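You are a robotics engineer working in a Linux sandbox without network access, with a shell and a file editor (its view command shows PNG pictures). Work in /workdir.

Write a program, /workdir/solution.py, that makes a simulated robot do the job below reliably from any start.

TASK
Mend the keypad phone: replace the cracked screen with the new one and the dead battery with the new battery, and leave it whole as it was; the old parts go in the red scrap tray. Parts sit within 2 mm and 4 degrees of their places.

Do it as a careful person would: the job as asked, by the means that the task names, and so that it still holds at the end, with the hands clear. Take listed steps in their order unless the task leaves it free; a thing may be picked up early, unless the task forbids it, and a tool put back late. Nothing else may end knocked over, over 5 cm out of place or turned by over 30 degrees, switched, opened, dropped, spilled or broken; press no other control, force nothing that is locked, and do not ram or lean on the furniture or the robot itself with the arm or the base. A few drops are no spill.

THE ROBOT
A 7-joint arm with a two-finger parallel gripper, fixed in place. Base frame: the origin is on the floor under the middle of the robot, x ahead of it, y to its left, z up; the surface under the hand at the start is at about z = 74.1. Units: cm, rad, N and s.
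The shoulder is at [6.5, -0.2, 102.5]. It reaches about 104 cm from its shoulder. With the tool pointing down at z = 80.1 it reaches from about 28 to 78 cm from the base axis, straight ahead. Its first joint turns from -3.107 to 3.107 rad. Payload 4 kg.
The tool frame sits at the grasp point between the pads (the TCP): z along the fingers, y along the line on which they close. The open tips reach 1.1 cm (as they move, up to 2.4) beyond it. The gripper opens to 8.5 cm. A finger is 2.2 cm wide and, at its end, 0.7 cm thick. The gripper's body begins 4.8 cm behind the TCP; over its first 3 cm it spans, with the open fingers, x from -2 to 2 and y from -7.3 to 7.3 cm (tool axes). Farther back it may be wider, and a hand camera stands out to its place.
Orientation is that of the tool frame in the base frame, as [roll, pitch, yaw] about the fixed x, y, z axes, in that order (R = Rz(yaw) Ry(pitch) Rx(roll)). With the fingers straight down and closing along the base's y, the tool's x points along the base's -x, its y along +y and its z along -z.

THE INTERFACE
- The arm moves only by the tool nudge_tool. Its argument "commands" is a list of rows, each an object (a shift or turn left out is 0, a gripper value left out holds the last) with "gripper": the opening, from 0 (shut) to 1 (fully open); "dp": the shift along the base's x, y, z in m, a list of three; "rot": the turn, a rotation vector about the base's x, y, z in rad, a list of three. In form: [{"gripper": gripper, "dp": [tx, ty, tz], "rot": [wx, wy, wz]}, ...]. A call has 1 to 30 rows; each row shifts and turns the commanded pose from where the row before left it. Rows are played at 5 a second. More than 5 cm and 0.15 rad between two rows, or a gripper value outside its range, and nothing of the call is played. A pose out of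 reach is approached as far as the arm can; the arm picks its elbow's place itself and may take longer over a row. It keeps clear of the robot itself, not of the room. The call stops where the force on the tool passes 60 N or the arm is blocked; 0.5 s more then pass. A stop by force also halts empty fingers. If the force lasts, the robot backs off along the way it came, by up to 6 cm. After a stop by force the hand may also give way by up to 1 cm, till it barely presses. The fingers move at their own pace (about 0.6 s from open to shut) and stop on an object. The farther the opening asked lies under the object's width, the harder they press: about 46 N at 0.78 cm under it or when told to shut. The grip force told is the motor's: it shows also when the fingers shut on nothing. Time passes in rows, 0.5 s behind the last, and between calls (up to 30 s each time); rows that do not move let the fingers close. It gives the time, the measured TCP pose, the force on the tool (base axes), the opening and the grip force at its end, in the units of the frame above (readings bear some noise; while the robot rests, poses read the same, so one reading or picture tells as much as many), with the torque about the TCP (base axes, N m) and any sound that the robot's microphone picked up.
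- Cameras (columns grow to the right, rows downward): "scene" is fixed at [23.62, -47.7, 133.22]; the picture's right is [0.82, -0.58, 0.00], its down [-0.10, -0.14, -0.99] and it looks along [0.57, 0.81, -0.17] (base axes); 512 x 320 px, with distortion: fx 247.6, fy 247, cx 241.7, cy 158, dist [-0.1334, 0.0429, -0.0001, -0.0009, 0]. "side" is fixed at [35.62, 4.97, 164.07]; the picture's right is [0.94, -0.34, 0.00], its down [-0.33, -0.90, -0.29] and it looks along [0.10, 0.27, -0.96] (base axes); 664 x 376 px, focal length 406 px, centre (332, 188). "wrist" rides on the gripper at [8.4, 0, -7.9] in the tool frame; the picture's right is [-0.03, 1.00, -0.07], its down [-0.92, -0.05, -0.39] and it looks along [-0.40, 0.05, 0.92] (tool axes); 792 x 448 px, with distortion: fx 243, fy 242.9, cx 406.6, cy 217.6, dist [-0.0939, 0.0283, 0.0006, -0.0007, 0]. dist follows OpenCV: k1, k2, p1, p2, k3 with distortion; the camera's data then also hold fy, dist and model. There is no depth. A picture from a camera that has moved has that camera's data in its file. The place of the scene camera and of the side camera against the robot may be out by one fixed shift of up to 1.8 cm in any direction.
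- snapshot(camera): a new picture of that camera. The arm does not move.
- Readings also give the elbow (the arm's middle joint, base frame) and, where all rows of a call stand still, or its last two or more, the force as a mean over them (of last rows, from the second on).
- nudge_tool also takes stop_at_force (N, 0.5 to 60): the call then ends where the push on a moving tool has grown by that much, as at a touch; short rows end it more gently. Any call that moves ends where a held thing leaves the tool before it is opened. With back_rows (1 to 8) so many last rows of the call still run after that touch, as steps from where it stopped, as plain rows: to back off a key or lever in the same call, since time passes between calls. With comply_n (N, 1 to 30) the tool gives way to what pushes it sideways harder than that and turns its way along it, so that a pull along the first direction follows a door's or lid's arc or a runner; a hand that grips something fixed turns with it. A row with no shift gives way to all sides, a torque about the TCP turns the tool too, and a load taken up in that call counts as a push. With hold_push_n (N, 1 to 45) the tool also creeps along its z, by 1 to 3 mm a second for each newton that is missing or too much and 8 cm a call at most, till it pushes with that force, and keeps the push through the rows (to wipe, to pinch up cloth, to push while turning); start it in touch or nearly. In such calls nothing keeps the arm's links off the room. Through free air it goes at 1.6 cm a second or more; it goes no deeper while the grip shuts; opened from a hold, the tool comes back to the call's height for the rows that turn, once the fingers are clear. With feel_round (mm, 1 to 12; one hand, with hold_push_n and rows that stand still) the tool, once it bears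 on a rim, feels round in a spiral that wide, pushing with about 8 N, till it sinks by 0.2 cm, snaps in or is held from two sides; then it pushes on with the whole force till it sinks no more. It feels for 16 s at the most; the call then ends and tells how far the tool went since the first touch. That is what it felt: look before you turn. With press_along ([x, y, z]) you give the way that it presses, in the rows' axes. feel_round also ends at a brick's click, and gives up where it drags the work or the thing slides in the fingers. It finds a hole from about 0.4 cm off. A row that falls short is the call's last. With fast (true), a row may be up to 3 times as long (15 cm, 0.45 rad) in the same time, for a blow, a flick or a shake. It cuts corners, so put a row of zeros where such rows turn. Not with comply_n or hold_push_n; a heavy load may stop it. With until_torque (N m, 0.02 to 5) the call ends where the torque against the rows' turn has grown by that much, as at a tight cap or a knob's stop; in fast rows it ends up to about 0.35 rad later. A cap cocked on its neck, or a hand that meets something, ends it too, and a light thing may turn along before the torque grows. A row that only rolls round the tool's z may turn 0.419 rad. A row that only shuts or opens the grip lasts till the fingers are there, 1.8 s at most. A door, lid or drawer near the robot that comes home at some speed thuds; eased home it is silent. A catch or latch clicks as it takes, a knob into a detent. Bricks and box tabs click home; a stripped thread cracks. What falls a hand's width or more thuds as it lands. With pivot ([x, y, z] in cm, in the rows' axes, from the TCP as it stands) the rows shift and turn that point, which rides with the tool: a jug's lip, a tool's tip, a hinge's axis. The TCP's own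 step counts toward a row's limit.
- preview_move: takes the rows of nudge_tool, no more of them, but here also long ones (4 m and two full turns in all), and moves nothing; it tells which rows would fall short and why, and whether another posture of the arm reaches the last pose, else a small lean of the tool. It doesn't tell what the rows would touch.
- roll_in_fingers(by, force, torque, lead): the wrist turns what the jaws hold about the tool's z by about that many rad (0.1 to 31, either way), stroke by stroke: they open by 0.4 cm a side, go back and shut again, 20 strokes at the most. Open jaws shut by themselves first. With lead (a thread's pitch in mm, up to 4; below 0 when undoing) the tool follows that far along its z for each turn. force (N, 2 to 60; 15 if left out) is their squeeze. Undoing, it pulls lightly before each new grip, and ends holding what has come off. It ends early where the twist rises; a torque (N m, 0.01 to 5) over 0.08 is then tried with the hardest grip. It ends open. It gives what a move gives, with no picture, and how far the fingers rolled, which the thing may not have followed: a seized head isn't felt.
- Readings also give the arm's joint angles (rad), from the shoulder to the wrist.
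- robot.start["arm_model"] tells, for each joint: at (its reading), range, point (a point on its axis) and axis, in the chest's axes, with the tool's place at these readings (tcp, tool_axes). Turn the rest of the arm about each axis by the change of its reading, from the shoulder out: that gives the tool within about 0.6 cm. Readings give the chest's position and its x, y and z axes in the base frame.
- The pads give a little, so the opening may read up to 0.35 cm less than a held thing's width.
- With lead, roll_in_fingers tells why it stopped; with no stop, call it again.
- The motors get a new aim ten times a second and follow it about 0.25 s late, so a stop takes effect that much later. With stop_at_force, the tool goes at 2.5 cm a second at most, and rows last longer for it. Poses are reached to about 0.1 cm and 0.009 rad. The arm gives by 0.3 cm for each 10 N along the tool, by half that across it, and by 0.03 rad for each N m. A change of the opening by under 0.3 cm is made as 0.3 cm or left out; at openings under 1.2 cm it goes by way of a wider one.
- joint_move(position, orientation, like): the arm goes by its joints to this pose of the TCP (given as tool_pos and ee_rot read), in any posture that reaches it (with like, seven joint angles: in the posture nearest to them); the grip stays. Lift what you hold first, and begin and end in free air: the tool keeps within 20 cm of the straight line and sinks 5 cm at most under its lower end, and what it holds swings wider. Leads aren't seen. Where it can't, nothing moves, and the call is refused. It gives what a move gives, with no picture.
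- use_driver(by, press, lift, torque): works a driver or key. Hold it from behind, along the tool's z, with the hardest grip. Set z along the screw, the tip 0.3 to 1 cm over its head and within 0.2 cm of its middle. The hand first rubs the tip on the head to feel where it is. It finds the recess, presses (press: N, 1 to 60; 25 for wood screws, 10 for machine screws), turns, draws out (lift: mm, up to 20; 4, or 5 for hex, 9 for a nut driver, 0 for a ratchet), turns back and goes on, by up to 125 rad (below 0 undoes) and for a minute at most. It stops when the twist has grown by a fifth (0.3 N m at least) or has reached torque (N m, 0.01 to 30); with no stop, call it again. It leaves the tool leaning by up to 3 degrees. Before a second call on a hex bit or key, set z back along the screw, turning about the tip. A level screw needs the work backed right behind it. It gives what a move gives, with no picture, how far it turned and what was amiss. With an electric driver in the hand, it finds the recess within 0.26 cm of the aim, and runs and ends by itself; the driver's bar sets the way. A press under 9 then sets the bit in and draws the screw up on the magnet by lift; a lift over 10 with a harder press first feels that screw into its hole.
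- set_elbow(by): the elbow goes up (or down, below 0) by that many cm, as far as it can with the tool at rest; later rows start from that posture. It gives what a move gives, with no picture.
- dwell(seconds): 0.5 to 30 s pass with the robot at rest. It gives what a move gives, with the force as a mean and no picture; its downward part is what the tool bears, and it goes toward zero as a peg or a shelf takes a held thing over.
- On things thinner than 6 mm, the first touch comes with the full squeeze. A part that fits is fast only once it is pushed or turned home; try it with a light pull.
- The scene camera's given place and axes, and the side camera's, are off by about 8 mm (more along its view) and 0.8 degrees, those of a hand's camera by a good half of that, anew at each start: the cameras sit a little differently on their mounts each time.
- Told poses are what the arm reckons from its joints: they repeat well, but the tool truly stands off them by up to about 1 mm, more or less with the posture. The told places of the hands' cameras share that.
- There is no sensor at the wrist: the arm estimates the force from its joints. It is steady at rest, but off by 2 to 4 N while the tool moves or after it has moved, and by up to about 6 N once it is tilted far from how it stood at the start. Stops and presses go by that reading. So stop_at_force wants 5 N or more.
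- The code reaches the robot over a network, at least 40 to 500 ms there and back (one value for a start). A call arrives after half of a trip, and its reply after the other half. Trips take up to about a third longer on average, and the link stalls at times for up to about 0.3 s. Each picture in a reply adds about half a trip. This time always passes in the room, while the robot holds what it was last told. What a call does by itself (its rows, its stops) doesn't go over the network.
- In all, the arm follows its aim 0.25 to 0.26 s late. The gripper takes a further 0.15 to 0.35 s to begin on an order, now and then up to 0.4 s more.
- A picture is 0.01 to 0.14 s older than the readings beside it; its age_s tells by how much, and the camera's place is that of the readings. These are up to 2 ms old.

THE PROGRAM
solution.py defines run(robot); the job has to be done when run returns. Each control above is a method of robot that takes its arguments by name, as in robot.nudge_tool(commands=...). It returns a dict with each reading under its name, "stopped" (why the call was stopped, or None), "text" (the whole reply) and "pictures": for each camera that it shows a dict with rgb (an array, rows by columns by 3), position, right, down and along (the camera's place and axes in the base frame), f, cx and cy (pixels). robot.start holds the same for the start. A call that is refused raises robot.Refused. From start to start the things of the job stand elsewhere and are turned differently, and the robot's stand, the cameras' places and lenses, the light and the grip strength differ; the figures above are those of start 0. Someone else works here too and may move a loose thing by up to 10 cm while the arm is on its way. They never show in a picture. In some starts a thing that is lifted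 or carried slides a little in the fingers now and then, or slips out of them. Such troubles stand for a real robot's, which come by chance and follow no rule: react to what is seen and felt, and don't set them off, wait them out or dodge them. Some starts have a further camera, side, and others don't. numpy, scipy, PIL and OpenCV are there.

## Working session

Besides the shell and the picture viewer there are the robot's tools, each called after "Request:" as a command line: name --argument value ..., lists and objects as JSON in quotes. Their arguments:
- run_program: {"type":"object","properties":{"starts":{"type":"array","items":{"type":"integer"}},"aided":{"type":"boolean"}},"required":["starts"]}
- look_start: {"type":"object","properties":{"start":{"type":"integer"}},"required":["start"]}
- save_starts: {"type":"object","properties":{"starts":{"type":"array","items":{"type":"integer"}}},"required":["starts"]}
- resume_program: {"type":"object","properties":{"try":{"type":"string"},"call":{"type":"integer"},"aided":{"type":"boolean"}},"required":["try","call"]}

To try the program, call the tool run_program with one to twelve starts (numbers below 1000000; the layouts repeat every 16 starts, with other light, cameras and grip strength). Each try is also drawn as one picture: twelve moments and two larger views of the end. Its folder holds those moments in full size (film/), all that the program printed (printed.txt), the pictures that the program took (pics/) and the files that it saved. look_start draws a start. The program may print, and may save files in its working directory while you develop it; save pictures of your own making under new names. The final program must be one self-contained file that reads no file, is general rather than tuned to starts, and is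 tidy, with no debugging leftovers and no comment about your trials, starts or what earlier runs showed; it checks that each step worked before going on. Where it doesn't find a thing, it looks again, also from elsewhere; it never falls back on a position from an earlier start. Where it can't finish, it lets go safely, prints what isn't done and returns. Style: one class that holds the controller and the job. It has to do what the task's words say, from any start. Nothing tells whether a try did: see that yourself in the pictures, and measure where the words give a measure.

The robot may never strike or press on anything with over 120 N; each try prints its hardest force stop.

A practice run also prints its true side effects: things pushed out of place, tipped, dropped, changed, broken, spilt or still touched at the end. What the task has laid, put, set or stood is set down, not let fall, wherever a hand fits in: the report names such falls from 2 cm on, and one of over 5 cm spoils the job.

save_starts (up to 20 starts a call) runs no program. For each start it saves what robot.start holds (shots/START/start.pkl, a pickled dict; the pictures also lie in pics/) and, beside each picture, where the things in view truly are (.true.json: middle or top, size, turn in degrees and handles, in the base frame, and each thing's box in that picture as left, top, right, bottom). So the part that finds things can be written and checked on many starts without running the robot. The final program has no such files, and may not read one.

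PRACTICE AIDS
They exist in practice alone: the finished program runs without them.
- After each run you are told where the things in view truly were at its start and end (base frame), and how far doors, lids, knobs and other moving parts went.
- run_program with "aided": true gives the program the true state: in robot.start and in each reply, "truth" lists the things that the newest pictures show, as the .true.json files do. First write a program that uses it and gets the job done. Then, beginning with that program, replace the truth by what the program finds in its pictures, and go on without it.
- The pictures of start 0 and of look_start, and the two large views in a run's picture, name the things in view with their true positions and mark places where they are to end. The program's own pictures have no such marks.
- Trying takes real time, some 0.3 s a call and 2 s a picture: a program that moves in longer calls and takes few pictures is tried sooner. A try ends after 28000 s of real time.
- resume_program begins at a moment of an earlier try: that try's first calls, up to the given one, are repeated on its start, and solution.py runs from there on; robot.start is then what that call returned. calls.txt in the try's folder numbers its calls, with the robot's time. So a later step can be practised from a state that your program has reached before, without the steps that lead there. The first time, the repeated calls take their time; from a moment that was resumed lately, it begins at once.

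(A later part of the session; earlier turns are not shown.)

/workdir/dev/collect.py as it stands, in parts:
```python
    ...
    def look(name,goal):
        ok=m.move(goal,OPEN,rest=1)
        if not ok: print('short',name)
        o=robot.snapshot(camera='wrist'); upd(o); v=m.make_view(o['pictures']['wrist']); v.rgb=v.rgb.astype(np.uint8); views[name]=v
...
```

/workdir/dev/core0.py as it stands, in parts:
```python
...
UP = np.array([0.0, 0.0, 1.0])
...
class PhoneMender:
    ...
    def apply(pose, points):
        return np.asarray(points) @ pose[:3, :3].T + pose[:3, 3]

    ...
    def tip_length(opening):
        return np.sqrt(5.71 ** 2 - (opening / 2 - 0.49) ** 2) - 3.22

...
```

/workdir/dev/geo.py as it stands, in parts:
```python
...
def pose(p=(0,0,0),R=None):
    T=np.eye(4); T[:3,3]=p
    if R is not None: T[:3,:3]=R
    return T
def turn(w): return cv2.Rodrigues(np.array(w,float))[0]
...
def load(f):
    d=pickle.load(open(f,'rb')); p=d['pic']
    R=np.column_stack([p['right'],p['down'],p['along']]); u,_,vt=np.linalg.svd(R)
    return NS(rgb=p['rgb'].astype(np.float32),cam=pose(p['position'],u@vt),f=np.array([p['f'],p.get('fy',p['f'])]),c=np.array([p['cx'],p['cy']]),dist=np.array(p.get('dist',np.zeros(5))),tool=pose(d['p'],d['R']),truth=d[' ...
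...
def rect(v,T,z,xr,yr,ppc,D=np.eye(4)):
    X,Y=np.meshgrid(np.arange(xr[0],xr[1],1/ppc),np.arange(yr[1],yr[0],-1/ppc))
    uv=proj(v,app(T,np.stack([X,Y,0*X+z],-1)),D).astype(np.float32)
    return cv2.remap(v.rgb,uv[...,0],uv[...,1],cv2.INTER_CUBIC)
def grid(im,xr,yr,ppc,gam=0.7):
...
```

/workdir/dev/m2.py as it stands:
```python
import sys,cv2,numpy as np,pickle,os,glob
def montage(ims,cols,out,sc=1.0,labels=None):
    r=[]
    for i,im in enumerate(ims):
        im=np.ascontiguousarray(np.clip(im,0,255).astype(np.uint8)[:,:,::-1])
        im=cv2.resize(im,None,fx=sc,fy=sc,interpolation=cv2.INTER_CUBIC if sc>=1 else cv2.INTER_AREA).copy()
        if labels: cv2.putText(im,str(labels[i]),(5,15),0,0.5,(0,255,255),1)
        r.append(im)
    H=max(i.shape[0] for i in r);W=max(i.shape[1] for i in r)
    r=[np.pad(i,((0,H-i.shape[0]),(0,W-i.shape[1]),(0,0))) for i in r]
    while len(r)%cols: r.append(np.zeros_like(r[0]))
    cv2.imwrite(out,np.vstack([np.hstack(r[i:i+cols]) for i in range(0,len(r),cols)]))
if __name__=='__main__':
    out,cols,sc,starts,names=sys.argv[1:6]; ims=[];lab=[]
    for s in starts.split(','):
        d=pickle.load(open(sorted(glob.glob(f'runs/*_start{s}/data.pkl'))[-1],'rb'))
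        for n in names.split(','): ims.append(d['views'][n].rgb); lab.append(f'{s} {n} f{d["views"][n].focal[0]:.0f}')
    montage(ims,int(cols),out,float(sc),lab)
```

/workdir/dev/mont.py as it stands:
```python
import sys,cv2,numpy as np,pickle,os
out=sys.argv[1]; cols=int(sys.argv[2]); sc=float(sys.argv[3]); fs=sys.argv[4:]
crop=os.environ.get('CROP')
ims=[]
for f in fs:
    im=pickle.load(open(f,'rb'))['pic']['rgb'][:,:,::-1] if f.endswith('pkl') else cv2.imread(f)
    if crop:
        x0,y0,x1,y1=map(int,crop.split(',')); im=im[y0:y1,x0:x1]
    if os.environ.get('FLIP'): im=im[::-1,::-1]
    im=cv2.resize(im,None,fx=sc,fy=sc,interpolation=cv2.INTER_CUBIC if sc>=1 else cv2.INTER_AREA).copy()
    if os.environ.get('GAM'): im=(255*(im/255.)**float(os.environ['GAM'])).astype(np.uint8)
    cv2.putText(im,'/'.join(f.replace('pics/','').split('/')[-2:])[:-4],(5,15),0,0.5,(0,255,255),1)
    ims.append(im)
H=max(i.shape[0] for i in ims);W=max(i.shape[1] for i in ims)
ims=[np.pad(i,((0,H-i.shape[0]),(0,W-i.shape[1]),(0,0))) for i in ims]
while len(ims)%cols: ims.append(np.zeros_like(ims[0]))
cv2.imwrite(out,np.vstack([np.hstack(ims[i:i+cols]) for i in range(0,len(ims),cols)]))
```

View /workdir/tmp/a.png

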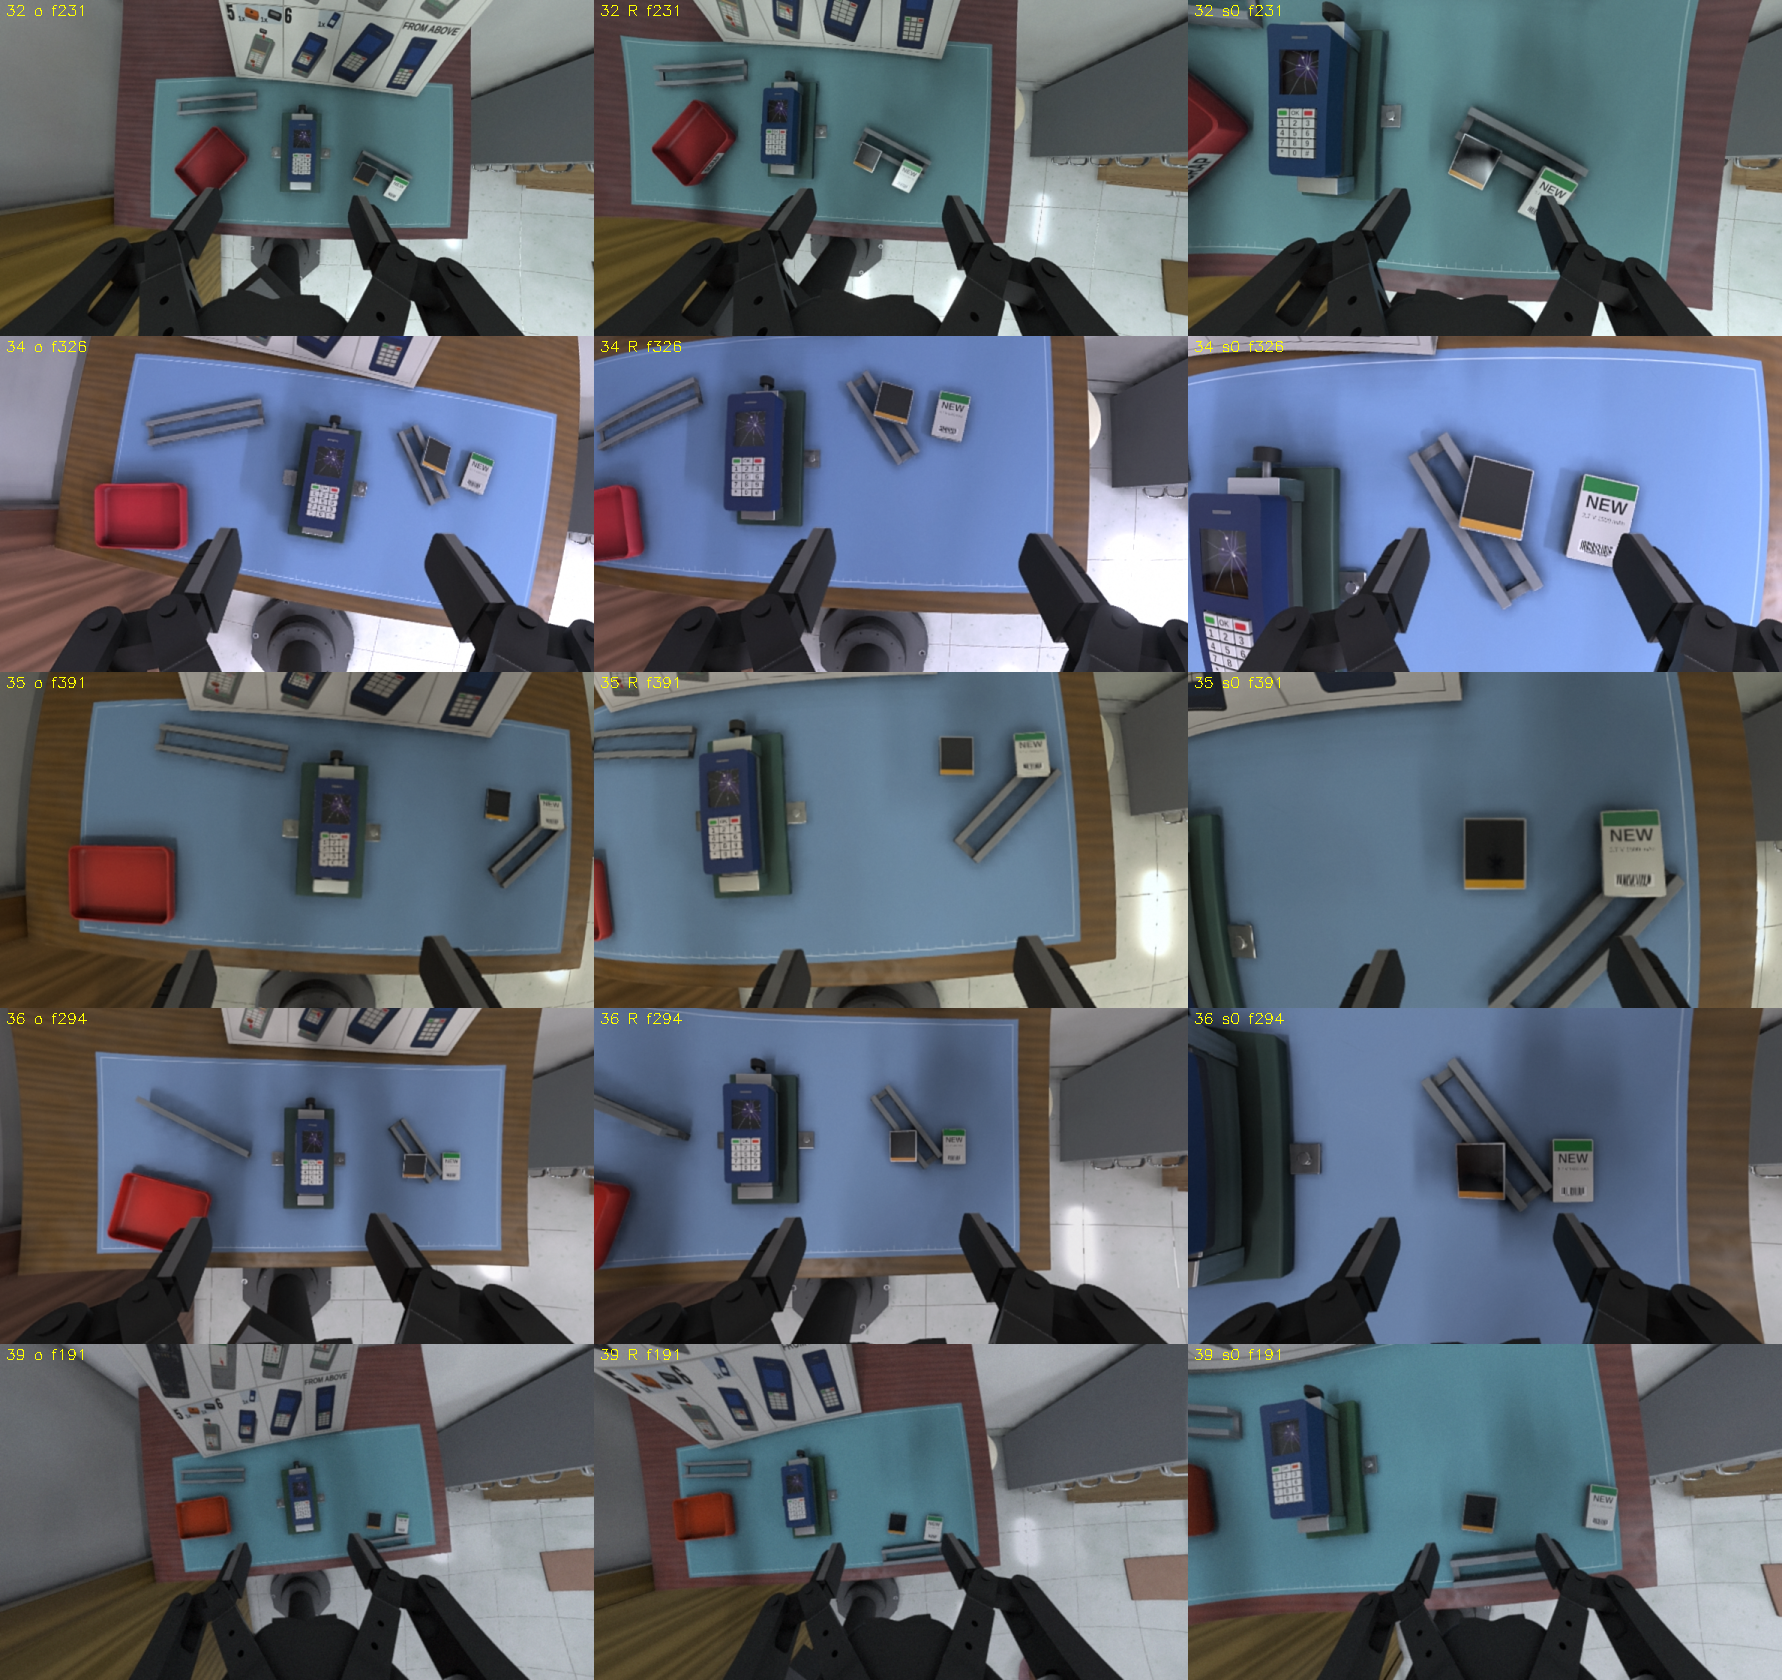

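```bash
cd /workdir && cat > dev/r2.py <<'EOF'
import sys; sys.path.insert(0,'dev')
from geo import *
D=np.load('tmp/D17.npy')
T=pose([53.6,49.2,77.55],turn([0,0,np.radians(41)]))
a=grid(rect(load('runs/006_start17/e0.pkl'),T,1.0,(-7,7),(-3.2,3.2),110,D),(-7,7),(-3.2,3.2),110,1)
b=grid(rect(load('runs/006_start17/g0.pkl'),T,0.0,(-7,7),(-3.2,3.2),110,D),(-7,7),(-3.2,3.2),110,0.7)
cv2.imwrite('tmp/a.png',np.vstack([a,b]))
EOF
python3 dev/r2.py; GAM=.7 python3 dev/mont.py tmp/b.png 2 1.1 runs/006_start17/e5.pkl runs/006_start17/g5.pkl runs/006_start17/f4.pkl runs/005_start17/d5.pkl
```

```text
(no output)
```

View /workdir/tmp/a.png

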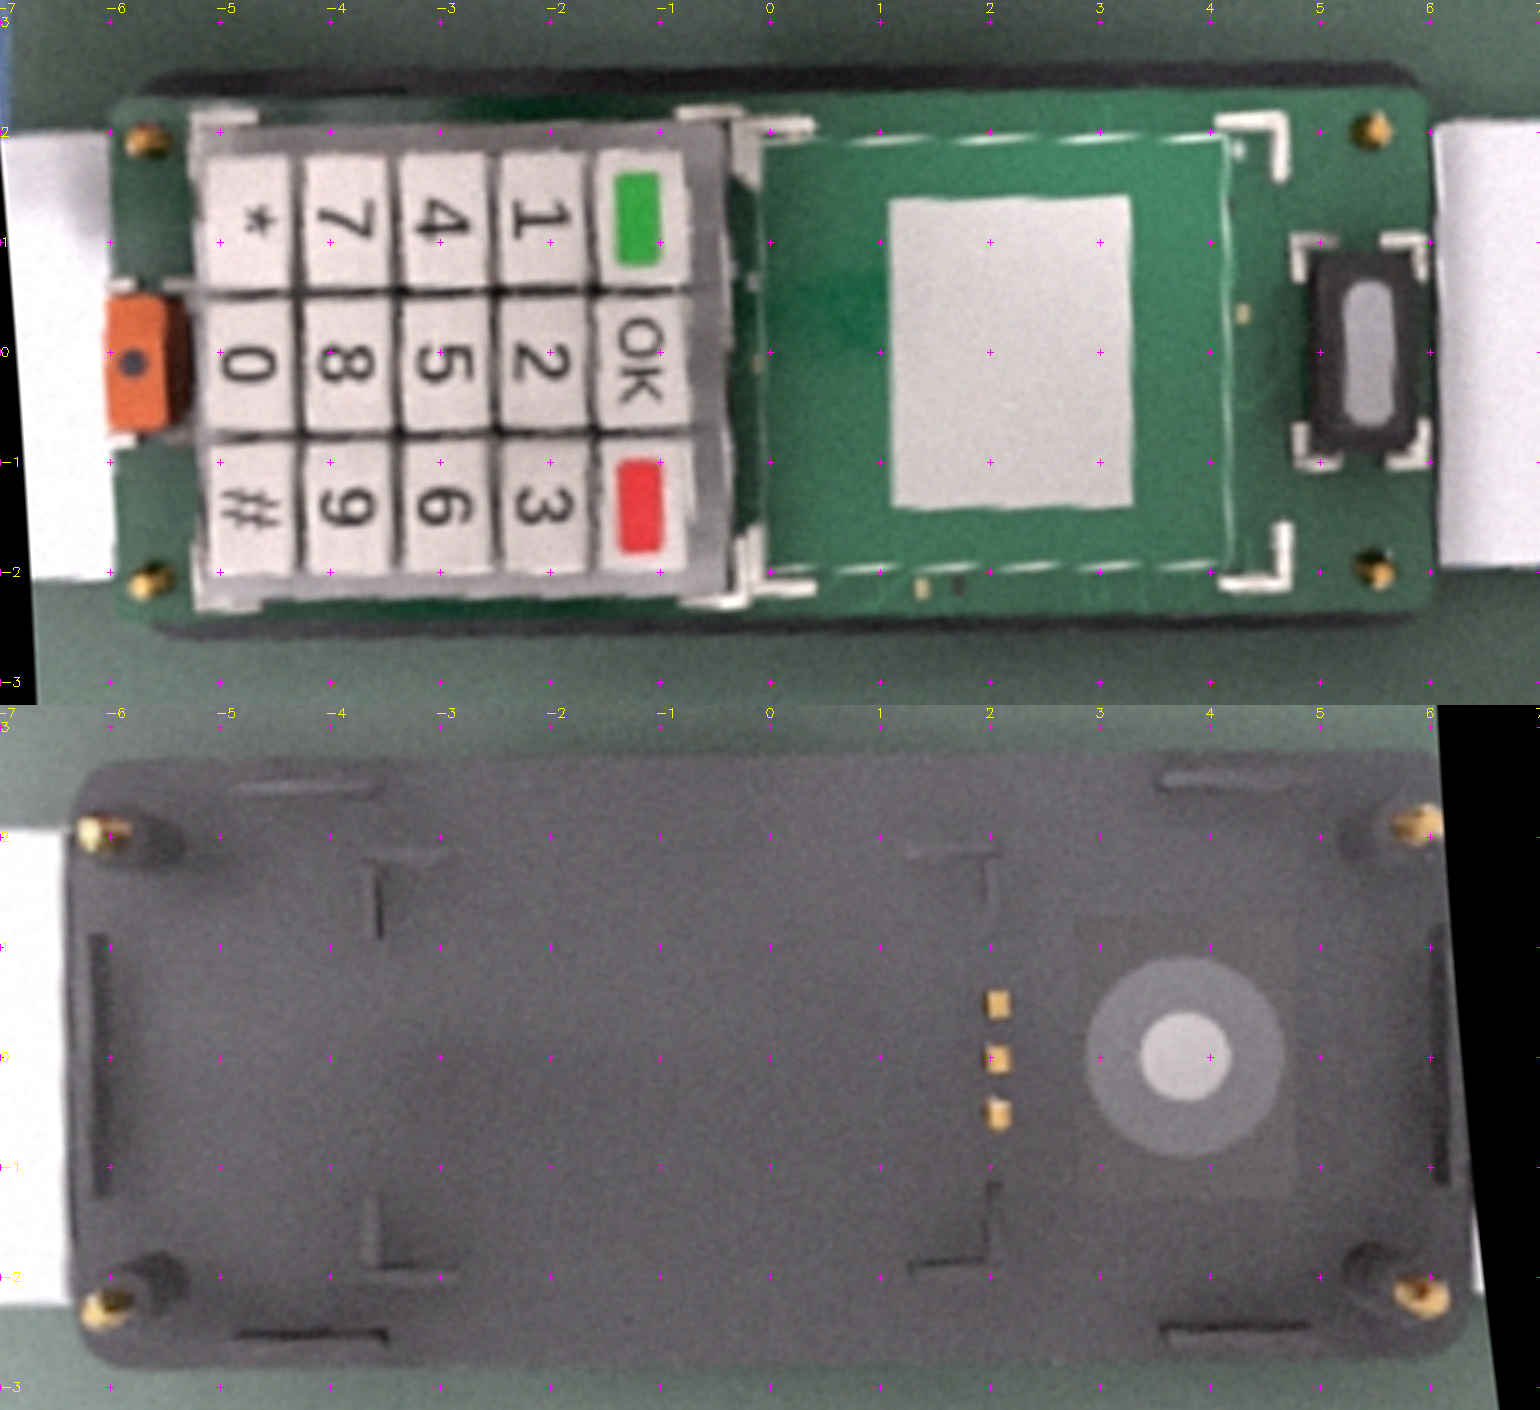

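View /workdir/tmp/b.png

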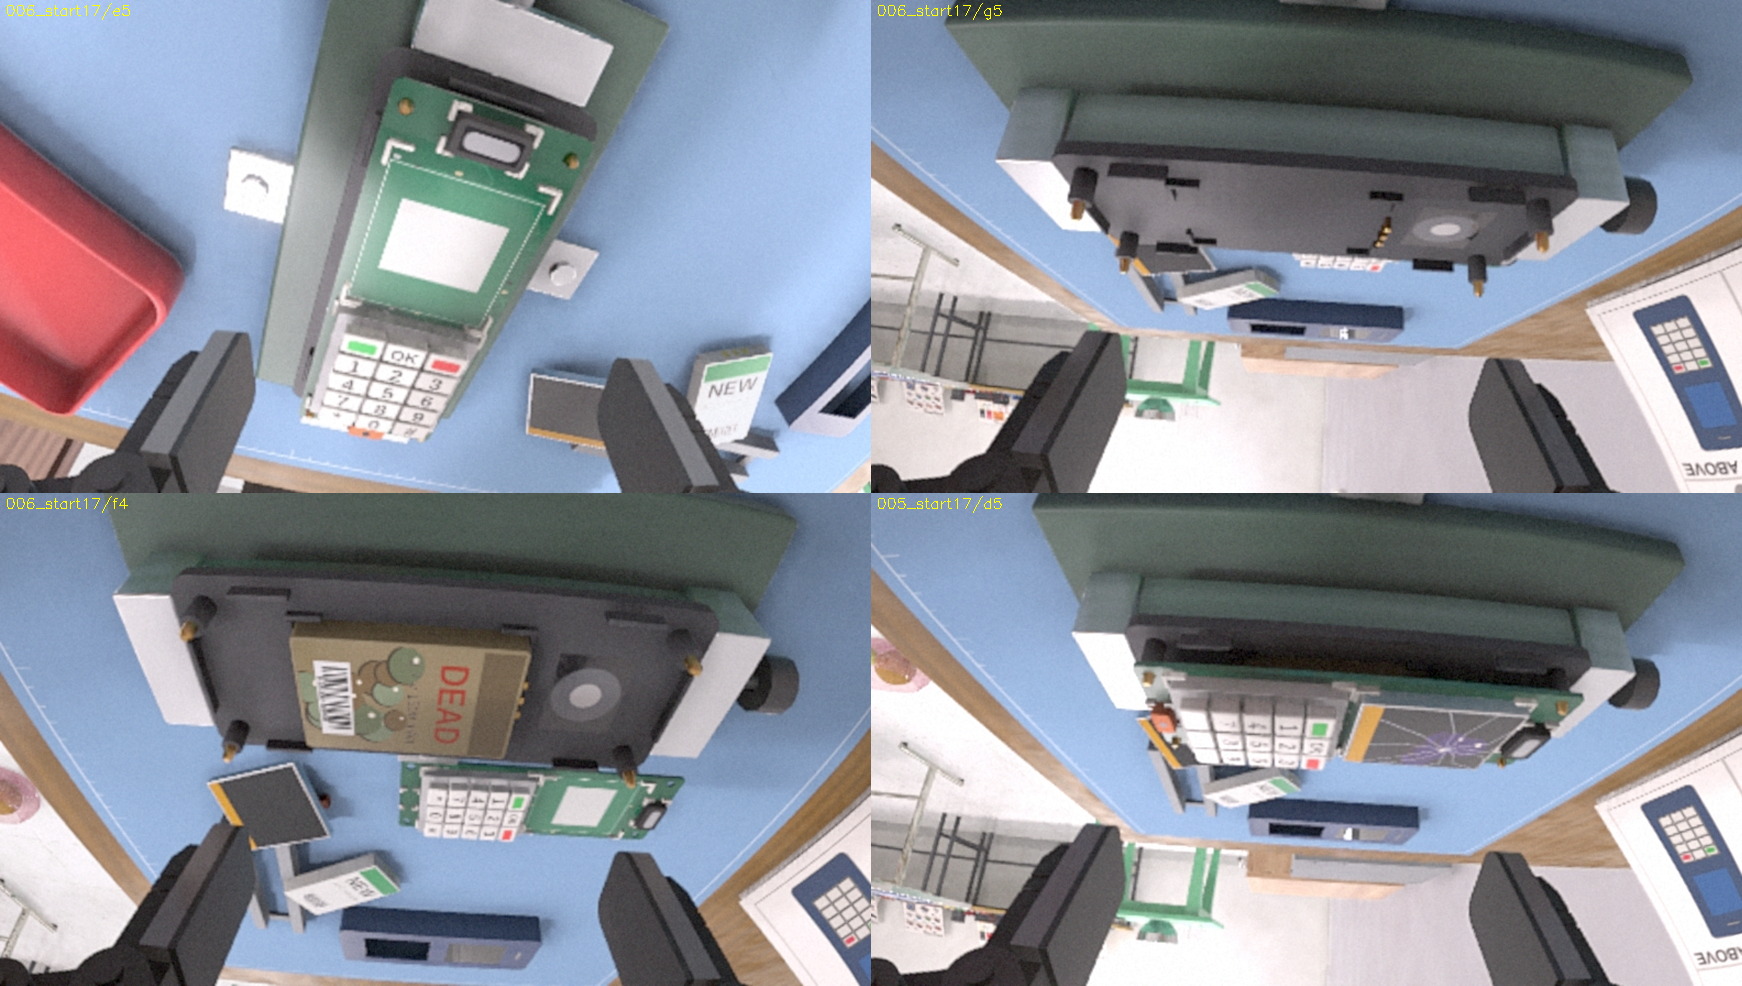

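```bash
cd /workdir && cat > dev/vis.py <<'EOF'
import sys; sys.path.insert(0,'dev')
from core0 import *
NAVY, WHITE, BLACK, GREY = (45, 60, 115), (215, 215, 215), (45, 45, 48), (140, 140, 145)
GREEN, RED, AMBER, ORANGE = (50, 160, 80), (210, 60, 65), (210, 145, 55), (205, 90, 40)
PCB, TAN, BROWN, MAT = (35, 110, 70), (150, 125, 85), (105, 85, 55), (100, 150, 180)
KEYS = [(0.835 * row, 1.235 * column, 0.74, 1.14, 0.87, WHITE) for row in range(-2, 3) for column in (-1, 0, 1)]
KEYS += [(1.67, 1.235, 0.37, 0.78, 0.87, GREEN), (1.67, -1.235, 0.37, 0.78, 0.87, RED)]
LOOKS = {
    "cover": [(0, 0, 12.7, 5.57, 1.73, NAVY), (-2.7, 0, 4.28, 3.78, 1.73, None), (2.41, 0, 3.72, 3.54, 1.73, None), (5.29, 0, 0.23, 1.4, 1.73, GREY)],
    "keypad": [(0, 0, 4.68, 4.18, 0.45, GREY)] + KEYS,
    "screen": [(0, 0, 4.58, 3.98, 0.45, WHITE), (0, 0, 4.38, 3.78, 0.45, BLACK), (-1.925, 0, 0.53, 3.78, 0.45, AMBER)],
    "board": [(0, 0, 11.95, 4.78, 0.16, PCB), (2.19, 0, 2.21, 2.82, 0.16, WHITE)],
    "new battery": [(0, 0, 5.37, 3.58, 0.8, WHITE), (2.15, 0, 0.9, 3.4, 0.8, GREEN), (1.07, 0, 0.75, 2.6, 0.8, GREY), (-1.72, 0, 0.65, 2.1, 0.8, GREY)],
    "dead battery": [(0, 0, 5.37, 3.58, 0.8, TAN), (2.15, 0, 0.9, 3.4, 0.8, BROWN), (-1.77, 0, 0.85, 2.4, 0.8, WHITE)],
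}
LOOKS["phone"] = [p if p[5] else p[:5] + (BLACK,) for p in LOOKS["cover"]] + [(x - 2.7, y, l, w, z + 1, c) for x, y, l, w, z, c in KEYS]

class V(PhoneMender):
    scale=1.0
    def project(self, view, points, fix=None):
        local = self.apply(inv(view.pose @ (self.camera_fix if fix is None else fix)), points)
        x, y = np.moveaxis(local[..., :2] / np.maximum(local[..., 2:], 0.01), -1, 0)
        k1, k2, p1, p2, k3 = view.distortion
        r2 = x * x + y * y
        held = np.minimum(r2, 3.0)
        radial = 1 + held * (k1 + held * (k2 + held * k3))
        bent = [x * radial + 2 * p1 * x * y + p2 * (r2 + 2 * x * x), y * radial + p1 * (r2 + 2 * y * y) + 2 * p2 * x * y]
        return np.stack(bent, -1) * view.focal + view.centre

    def visible(self, view, points):
        camera = view.pose @ self.camera_fix
        rays = points - camera[:3, 3]
        pixels = self.project(view, points)
        seen = (rays @ camera[:3, 2] > 0.55 * norm(rays, axis=-1)) & (pixels > 4).all(-1) & (pixels < np.array(view.rgb.shape[1::-1]) - 5).all(-1)
        eye, local = self.apply(inv(view.tool), camera[:3, 3]), self.apply(inv(view.tool), points)
        tip, half = self.tip_length(view.gap), view.gap / 2
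        for x in (-1.3, -0.4, 0.4, 1.3):
            share = (eye[0] - x) / np.maximum(eye[0] - local[..., 0], 0.01)
            y, z = abs(eye[1] + share * (local[..., 1] - eye[1])), eye[2] + share * (local[..., 2] - eye[2])
            inner = np.interp(z, [-4.4, -4.2, tip - 3.4], [-1, half - 1.6, half - 0.15])
            outer = half + np.interp(z, [tip - 6, tip - 4, tip - 2.5, tip], [7, 3.4, 1.7, 1.0])
            seen &= ~((share < 1) & (z < tip + 0.2) & (y > inner) & (y < outer))
        return seen

    @staticmethod
    def sample(image, pixels):
        return cv2.remap(image, pixels.astype(np.float32), None, cv2.INTER_LINEAR, borderMode=cv2.BORDER_REPLICATE)

    @staticmethod
    def grid(half_x, half_y, cell):
        x, y = np.meshgrid(*(cell * np.arange(-int(half / cell), int(half / cell) + 1) for half in (half_x, half_y)))
        return np.stack([x, y, 0 * x], -1)

    @staticmethod
    def paint(look, points):
        index = np.full(points.shape[:-1], -1)
        for number, (x, y, length, width, *_) in enumerate(look):
            index[(abs(points[..., 0] - x) < length / 2) & (abs(points[..., 1] - y) < width / 2)] = number
        return index

    @staticmethod
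    def tones(rgb):
        return (rgb @ np.array([[0.33, 1.2, -0.8], [0.33, 0, 1.6], [0.33, -1.2, -0.8]])).astype(np.float32)

    def make_model(self, look):
        colours = np.array([patch[5] or MAT for patch in look] + [MAT], float)
        known = np.array([patch[5] is not None for patch in look] + [False])
        points, normals, owners = [], [], []
        for number, (x, y, length, width, z, _) in enumerate(look):
            for nx, ny in ((1, 0), (-1, 0), (0, 1), (0, -1)):
                side = width if nx else length
                count = max(1, round(side / 0.35))
                for along in (np.arange(count) - (count - 1) / 2) / count * side * 0.88:
                    points.append((x + nx * length / 2 + ny * along, y + ny * width / 2 + nx * along, z))
                    normals.append((nx, ny, 0))
                    owners.append(number)
        points, normals = np.array(points), np.array(normals, float)
        inside, outside = self.paint(look, points - 0.02 * normals), self.paint(look, points + 0.02 * normals)
        steps = (colours[outside] - colours[inside]) * (known[inside] & known[outside])[:, None]
        keep = (inside == owners)
        template = cv2.GaussianBlur(self.tones(colours[self.paint(look, self.grid(int(look[0][2] * 3 + 3) / 6 + .01, int(look[0][3] * 3 + 3) / 6 + .01, 1 / 18))]), (0, 0), 2.5)[::3, ::3]
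        return SimpleNamespace(points=points[keep], normals=normals[keep], steps=(steps / (norm(steps, axis=1)[:, None] + 1e-9))[keep],
                               rim=~(known[inside] & known[outside])[keep], wall=np.where(known[inside], 1, -1)[keep], owners=np.array(owners)[keep], template=template, size=np.array(look[0][2:5]))

    def match(self, model, view, pose, reach):
        points = self.apply(pose, model.points * self.scale)
        normals = model.normals @ pose[:3, :3].T
        rays = (view.pose @ self.camera_fix)[:3, 3] - points
        facing = (rays * normals).sum(1) / norm(rays, axis=1) * model.wall
        use = np.flatnonzero(self.visible(view, points) & ~(model.rim & (facing * model.size[2] > 0.03)))
        if len(use) < 5:
            return None
        points, normals = points[use], normals[use]
        pixels = self.project(view, points)
        along = self.project(view, points + 0.1 * np.cross(pose[:3, 2], normals)) - pixels
        out = (self.project(view, points + 0.1 * normals) - pixels) * 10
        across = along[:, ::-1] * [1, -1] / norm(along, axis=1)[:, None]
        across *= np.sign((across * out).sum(1))[:, None]
        span = max(2.0, reach * np.median(norm(out, axis=1)))
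        offsets = 0.5 * np.arange(-int(2 * span) - 2, int(2 * span) + 3)
        line = pixels[:, None] + offsets[:, None] * across[:, None]
        profile = sum(self.sample(view.rgb, line + k * along[:, None]) for k in (-1, -0.5, 0, 0.5, 1)) / 5
        slope = cv2.GaussianBlur(np.gradient(profile, 0.5, axis=1), (7, 1), 1.2)
        response = np.where(model.rim[use, None], norm(slope, axis=2), (slope * model.steps[use, None]).sum(2))
        left, middle, right = response[:, :-2], response[:, 1:-1], response[:, 2:]
        merit = np.where((middle > left) & (middle >= right), middle, 0) * np.exp(-(offsets[1:-1] / span) ** 2)
        best = np.arange(len(use)), merit.argmax(1)
        left, middle, right = left[best], middle[best], right[best]
        found = offsets[1:-1][best[1]] + 0.25 * np.clip((right - left) / np.maximum(2 * middle - left - right, 1e-6), -1, 1)
        strength = np.where(merit[best] > 0, middle, 0)
        weight = strength ** 2 / (strength ** 2 + 4.0 ** 2)
        tolerance = np.hypot(1.0, 0.04 * np.median(norm(out, axis=1)))
        return SimpleNamespace(view=view, points=model.points[use], across=across, pixels=pixels + found[:, None] * across,
                               weight=weight, agreement=weight * np.exp(-0.5 * (found / tolerance) ** 2), use=use, found=found, ppc=(across*out).sum(1))

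    def solve(self, matches, pose, spread, soft):
        spread = np.pad(np.array(spread, float), (0, 13 - len(spread)))
        free = np.flatnonzero(spread)

        def state(x):
            return pose @ self.pose(x[:3], x[3:6]), self.camera_fix @ self.pose(x[6:9], x[9:12]), self.scale * (1 + x[12])

        def errors(x):
            moved, fix, scale = state(x)
            return np.concatenate([((self.project(m.view, self.apply(moved, m.points * scale), fix) - m.pixels) * m.across).sum(1) for m in matches])

        x = np.zeros(13)
        for _ in range(4):
            error = errors(x)
            slopes = np.stack([(errors(x + 1e-4 * np.eye(13)[k]) - error) / 1e-4 for k in free])
            weighted = slopes * np.concatenate([m.weight for m in matches]) / (1 + (error / soft) ** 2)
            x[free] -= np.linalg.solve(weighted @ slopes.T + np.diag(spread[free] ** -2), weighted @ error + x[free] / spread[free] ** 2)
        pose, self.camera_fix, self.scale = state(x)
        return pose

    def fit(self, model, views, pose, spread=(1, 1, 0.5, 0.15, 0.15, 0.3), reaches=(0.4, 0.3, 0.2, 0.12, 0.12)):
        for reach in reaches:
            matches = [m for m in (self.match(model, view, pose, reach) for view in views) if m]
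            if not matches:
                return 0.0, pose
            pose = self.solve(matches, pose, spread, 10 * reach)
        self.last=matches
        return np.concatenate([m.agreement for m in matches]).mean(), pose

    def candidates(self, model, view, centre, radius, count=3, yaws=np.radians(np.arange(0, 360, 10))):
        cell = self.scale / 6
        half = radius + norm(model.size) * self.scale / 2 + 1
        points = centre + self.grid(half, half, cell)
        blur = max(0.5, 0.5 * cell * view.focal[0] / norm(view.pose[:3, 3] - centre))
        plan = self.tones(self.sample(cv2.GaussianBlur(view.rgb, (0, 0), blur), self.project(view, points)))
        seen = self.visible(view, points)
        if not seen.any(): return []
        plan[~seen] = np.median(plan[seen], axis=0)
        plan += np.random.default_rng(0).normal(0, 5, plan.shape)
        middle, found = len(plan) // 2, []
        for yaw in yaws:
            turned = cv2.warpAffine(plan, cv2.getRotationMatrix2D((middle, middle), np.degrees(yaw), 1), plan.shape[:2], flags=cv2.INTER_NEAREST)
            score = cv2.matchTemplate(turned, model.template, cv2.TM_CCOEFF_NORMED)
            rows, columns = np.nonzero((score == cv2.dilate(score, np.ones((13, 13)))) & (score > 0.3))
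            for row, column in zip(rows, columns):
                shift = cell * np.array([column - score.shape[1] // 2, row - score.shape[0] // 2, 0])
                if norm(shift) < radius:
                    found.append((score[row, column], yaw, shift))
        kept = []
        for score, yaw, shift in sorted(found, key=lambda entry: -entry[0]):
            pose = self.pose(centre, UP * yaw) @ self.pose(shift - UP * model.size[2] * self.scale)
            if all(norm(pose[:3, 3] - other[:3, 3]) > 1.5 or pose[:3, 0] @ other[:3, 0] < 0.8 for _, other in kept):
                kept.append((score, pose))
            if len(kept) == count: break
        return kept

import pickle,glob
def data(s):
    d=pickle.load(open(sorted(glob.glob(f'runs/*_start{s}/data.pkl'))[-1],'rb'))
    for v in d['views'].values(): v.rgb=v.rgb.astype(np.float32)
    m=V(SimpleNamespace(start=d['start'])); m.models={k:m.make_model(v) for k,v in LOOKS.items()}
    return m,d['views'],d['truth']
def draw(m,model,view,pose,z=3,half=None):
    P=m.project(view,m.apply(pose,model.points*m.scale)); c=(P.max(0)+P.min(0))/2; h=half or (P.max(0)-P.min(0)).max()*0.65
    z=200/h; A=np.array([[z,0,200-z*c[0]],[0,z,200-z*c[1]]]); im=cv2.warpAffine(view.rgb,A,(400,400),flags=cv2.INTER_CUBIC).clip(0,255).astype(np.uint8)
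    k=m.match(model,view,pose,0.12)
    if k:
        for p,a in zip(P[k.use],k.agreement): cv2.circle(im,tuple(np.round(A@[*p,1]).astype(int).tolist()),1,(0,255,0) if a>0.5 else (255,0,0),-1)
    return im
STARTS=list(range(32,48))+[17]
def yawof(T): return np.degrees(np.arctan2(T[1,0],T[0,0]))
EOF
cat > dev/t1.py <<'EOF'
from vis import *
from m2 import montage
import time
np.set_printoptions(precision=2,suppress=True,linewidth=200)
ims=[];lab=[];cal={}
for s in STARTS:
    m,vs,T=data(s); ph=m.models['phone']; C=np.array(T['front cover']['centre']); t0=time.time()
    c=m.candidates(ph,vs['o'],np.r_[vs['o'].pose[:2,3],79.2],25,4)
    t1=time.time(); pose=c[0][1]; yaw=np.radians(yawof(pose))
    ms=[];sc=[]; views=[vs['c%d'%i] for i in range(5)]
    for v in views:
        cs=sum([m.candidates(ph,v,pose[:3,3]+UP*(1.73+dz),4,1,yaw+np.radians([-8,-4,0,4,8])) for dz in (-3,-1.5,0,1.5,3)],[])
        q=max(cs,key=lambda e:e[0]); f,p=m.fit(ph,[v],q[1],reaches=(0.3,0.2,0.12)); sc.append(f); ms.append(m.match(ph,v,p,0.12))
    sp=(3,3,3,.002,.002,.3,1,1,1,.03,.03,.03,.1)
    pose=m.solve(ms,pose,sp,100); pose=m.solve(ms,pose,sp,3)
    f,pose=m.fit(ph,views,pose,sp,(0.15,0.12,0.12))
    print(s,np.array([e[0] for e in c]),np.array(sc),'f %.2f'%f,m.apply(pose,UP*0.865*m.scale)-C,'%.1f'%(yawof(pose)-90-T['front cover']['yaw']),'s %.3f %.3f'%(m.scale,T['front cover']['size'][1]/12.7),m.camera_fix[:3,3],'%.1f %.1f'%(t1-t0,time.time()-t1))
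    cal[s]=(m.camera_fix,m.scale,pose); ims.append(draw(m,ph,views[s%5],pose)); lab.append(s)
pickle.dump(cal,open('tmp/cal.pkl','wb')); montage(ims[:12],4,'tmp/a.png',1,lab)
EOF
PYTHONPATH=dev python3 dev/t1.py
```

```text
Traceback (most recent call last):
  File "/workdir/dev/t1.py", line 1, in <module>
    from vis import *
  File "/workdir/dev/vis.py", line 2, in <module>
    from core0 import *
  File "/workdir/dev/core0.py", line 3, in <module>
    import cv2
ModuleNotFoundError: No module named 'cv2'
```

View /workdir/tmp/a.png

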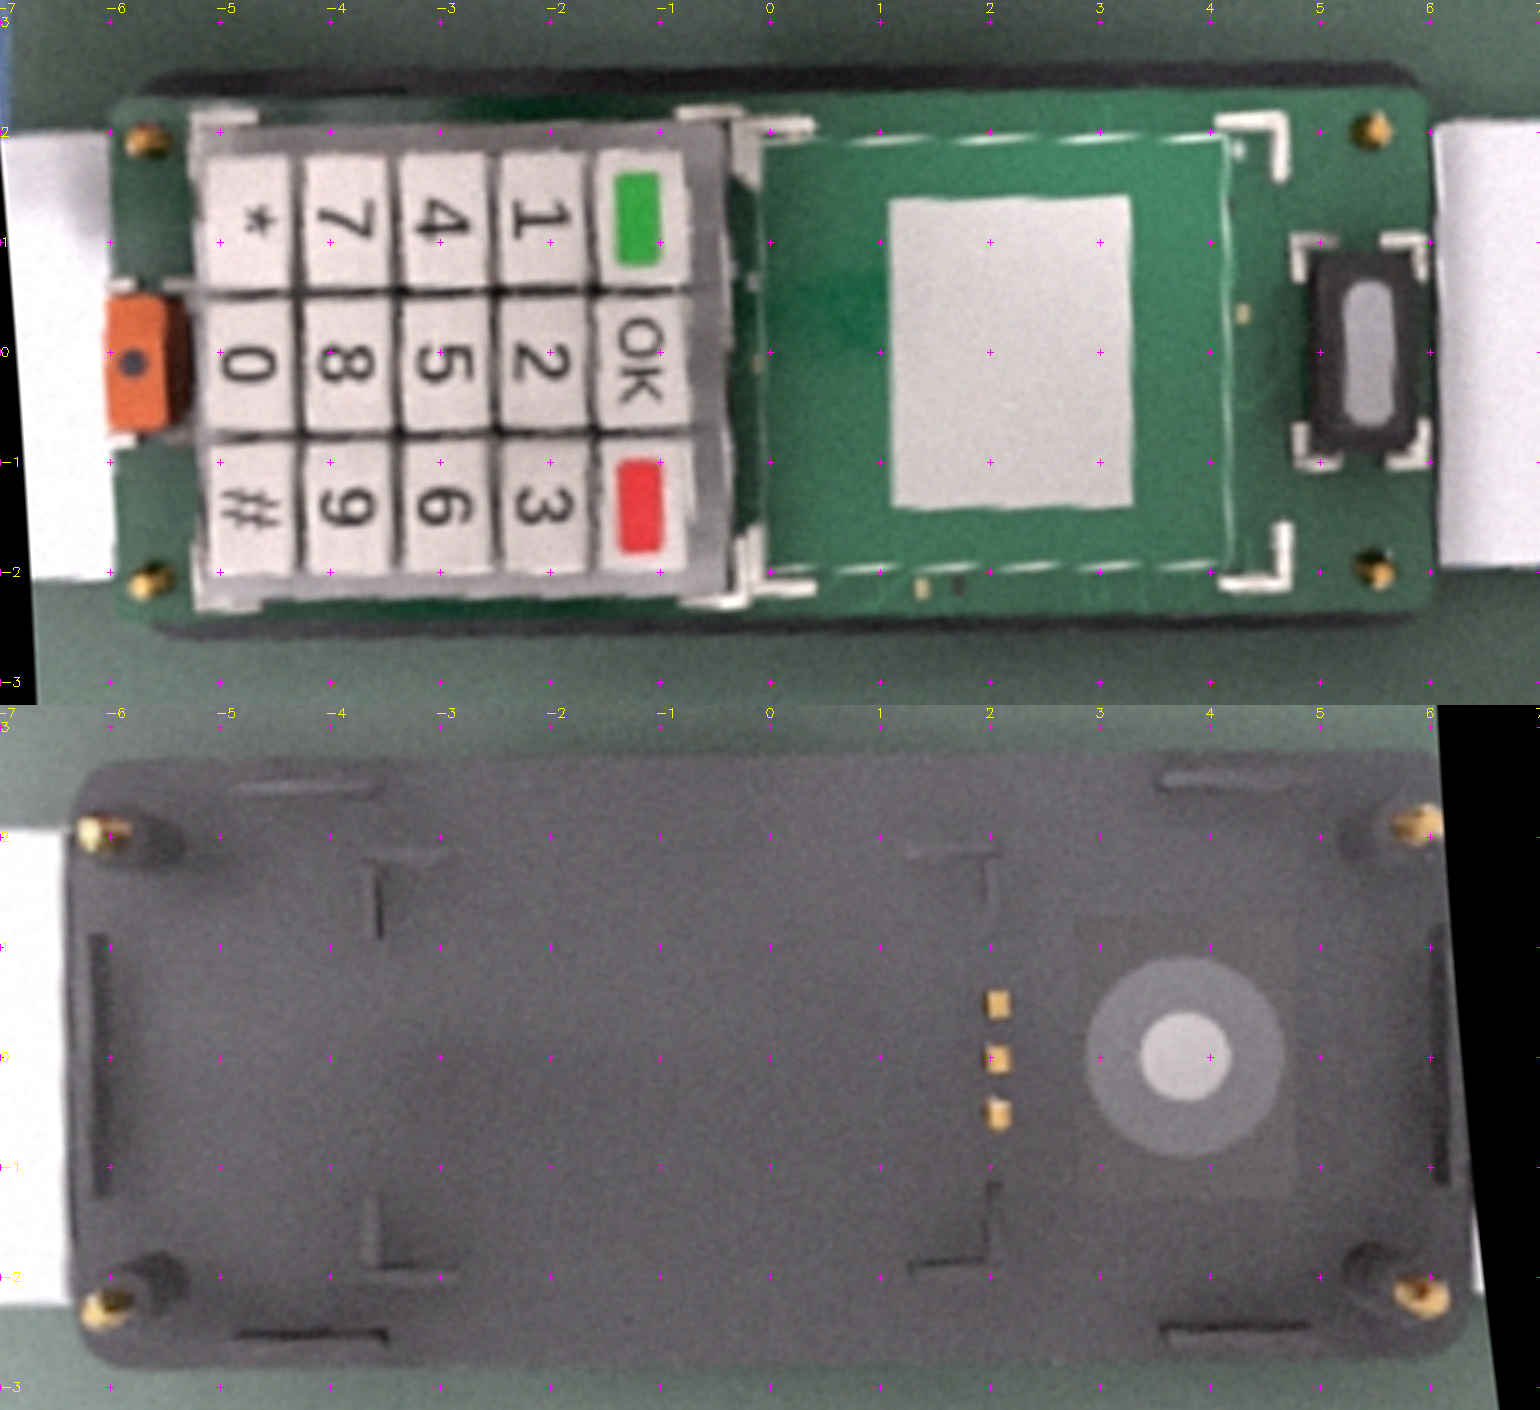

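```bash
cd /workdir && python3 dev/t1.py
```

```text
32 [0.71 0.54 0.5  0.48] [0.53 0.75 0.5  0.81 0.54] f 0.80 [-0.01  0.08 -0.08] 0.3 s 0.990 0.984 [0.3  0.39 0.13] 0.6 0.7
33 [0.74 0.6  0.53 0.51] [0.56 0.8  0.88 0.86 0.65] f 0.84 [ 0.1  -0.06  0.01] 0.4 s 1.006 1.000 [-0.21  0.29  1.2 ] 0.5 0.7
34 [0.65 0.54 0.48 0.47] [0.88 0.83 0.89 0.82 0.89] f 0.86 [ 0.04 -0.09 -0.04] 0.3 s 1.073 1.079 [-0.84  0.27  0.61] 0.5 0.7
35 [0.59 0.5  0.46 0.45] [0.8  0.73 0.86 0.8  0.82] f 0.80 [-0.05  0.03  0.08] 2.3 s 0.924 0.945 [-0.04 -0.58  0.27] 0.5 0.7
36 [0.69 0.52 0.47 0.46] [0.52 0.79 0.86 0.75 0.7 ] f 0.81 [ 0.11  0.21 -0.02] -0.2 s 0.990 0.937 [ 0.08  0.22 -0.67] 0.5 0.7
37 [0.67 0.55 0.49 0.47] [0.79 0.8  0.87 0.85 0.87] f 0.83 [-0.03  0.02  0.03] 1.2 s 1.080 1.087 [-0.2   0.23  0.7 ] 0.5 0.7
38 [0.72 0.5  0.48 0.44] [0.8  0.75 0.51 0.84 0.57] f 0.82 [-0.05 -0.06 -0.04] 1.4 s 0.922 0.984 [-0.19  0.08  0.32] 0.5 0.7
39 [0.64 0.48 0.46 0.45] [0.76 0.72 0.79 0.78 0.78] f 0.75 [ 0.1   0.05 -0.18] 2.2 s 1.066 0.976 [-0.18 -0.16 -0.97] 0.5 0.7
40 [0.72 0.56 0.5  0.49] [0.8  0.79 0.89 0.89 0.87] f 0.83 [0.04 0.08 0.01] 0.4 s 1.066 1.055 [-0.43  0.   -0.63] 0.5 0.7
41 [0.66 0.57 0.49 0.46] [0.74 0.61 0.74 0.78 0.64] f 0.76 [ 0.18  0.07 -0.14] -0.8 s 1.030 0.969 [ 0.06  0.07 -0.45] 0.5 0.7
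42 [0.68 0.55 0.54 0.49] [0.65 0.8  0.81 0.82 0.72] f 0.80 [0.01 0.06 0.04] 2.1 s 1.112 1.087 [ 0.38 -0.11 -0.77] 0.5 0.7
43 [0.68 0.55 0.52 0.5 ] [0.84 0.78 0.85 0.86 0.85] f 0.83 [ 0.07 -0.06 -0.2 ] -1.8 s 1.048 0.969 [ 0.44  0.08 -0.29] 0.5 0.7
44 [0.7  0.56 0.53 0.53] [0.81 0.77 0.86 0.83 0.85] f 0.82 [-0.02  0.05  0.11] 0.1 s 1.015 1.031 [-0.25  0.35 -0.43] 0.5 0.7
45 [0.73 0.55 0.54 0.48] [0.68 0.68 0.84 0.78 0.83] f 0.78 [ 0.04  0.09 -0.03] 1.3 s 1.126 1.087 [ 0.19  0.26 -0.89] 0.5 0.7
46 [0.65 0.56 0.52 0.52] [0.55 0.68 0.8  0.75 0.77] f 0.73 [-0.07  0.03 -0.06] -2.2 s 0.980 0.969 [-0.18  0.51 -0.52] 0.5 0.7
47 [0.62 0.53 0.52 0.5 ] [0.79 0.74 0.83 0.8  0.8 ] f 0.79 [-0.   -0.05  0.04] 0.5 s 0.994 1.016 [-0.17 -0.41 -0.26] 0.5 0.7
17 [0.73 0.6  0.53 0.45] [0.86 0.8  0.9  0.87 0.89] f 0.83 [ 0.12 -0.01 -0.05] -1.5 s 1.090 1.000 [-0.39  0.01 -1.21] 0.5 0.7
```

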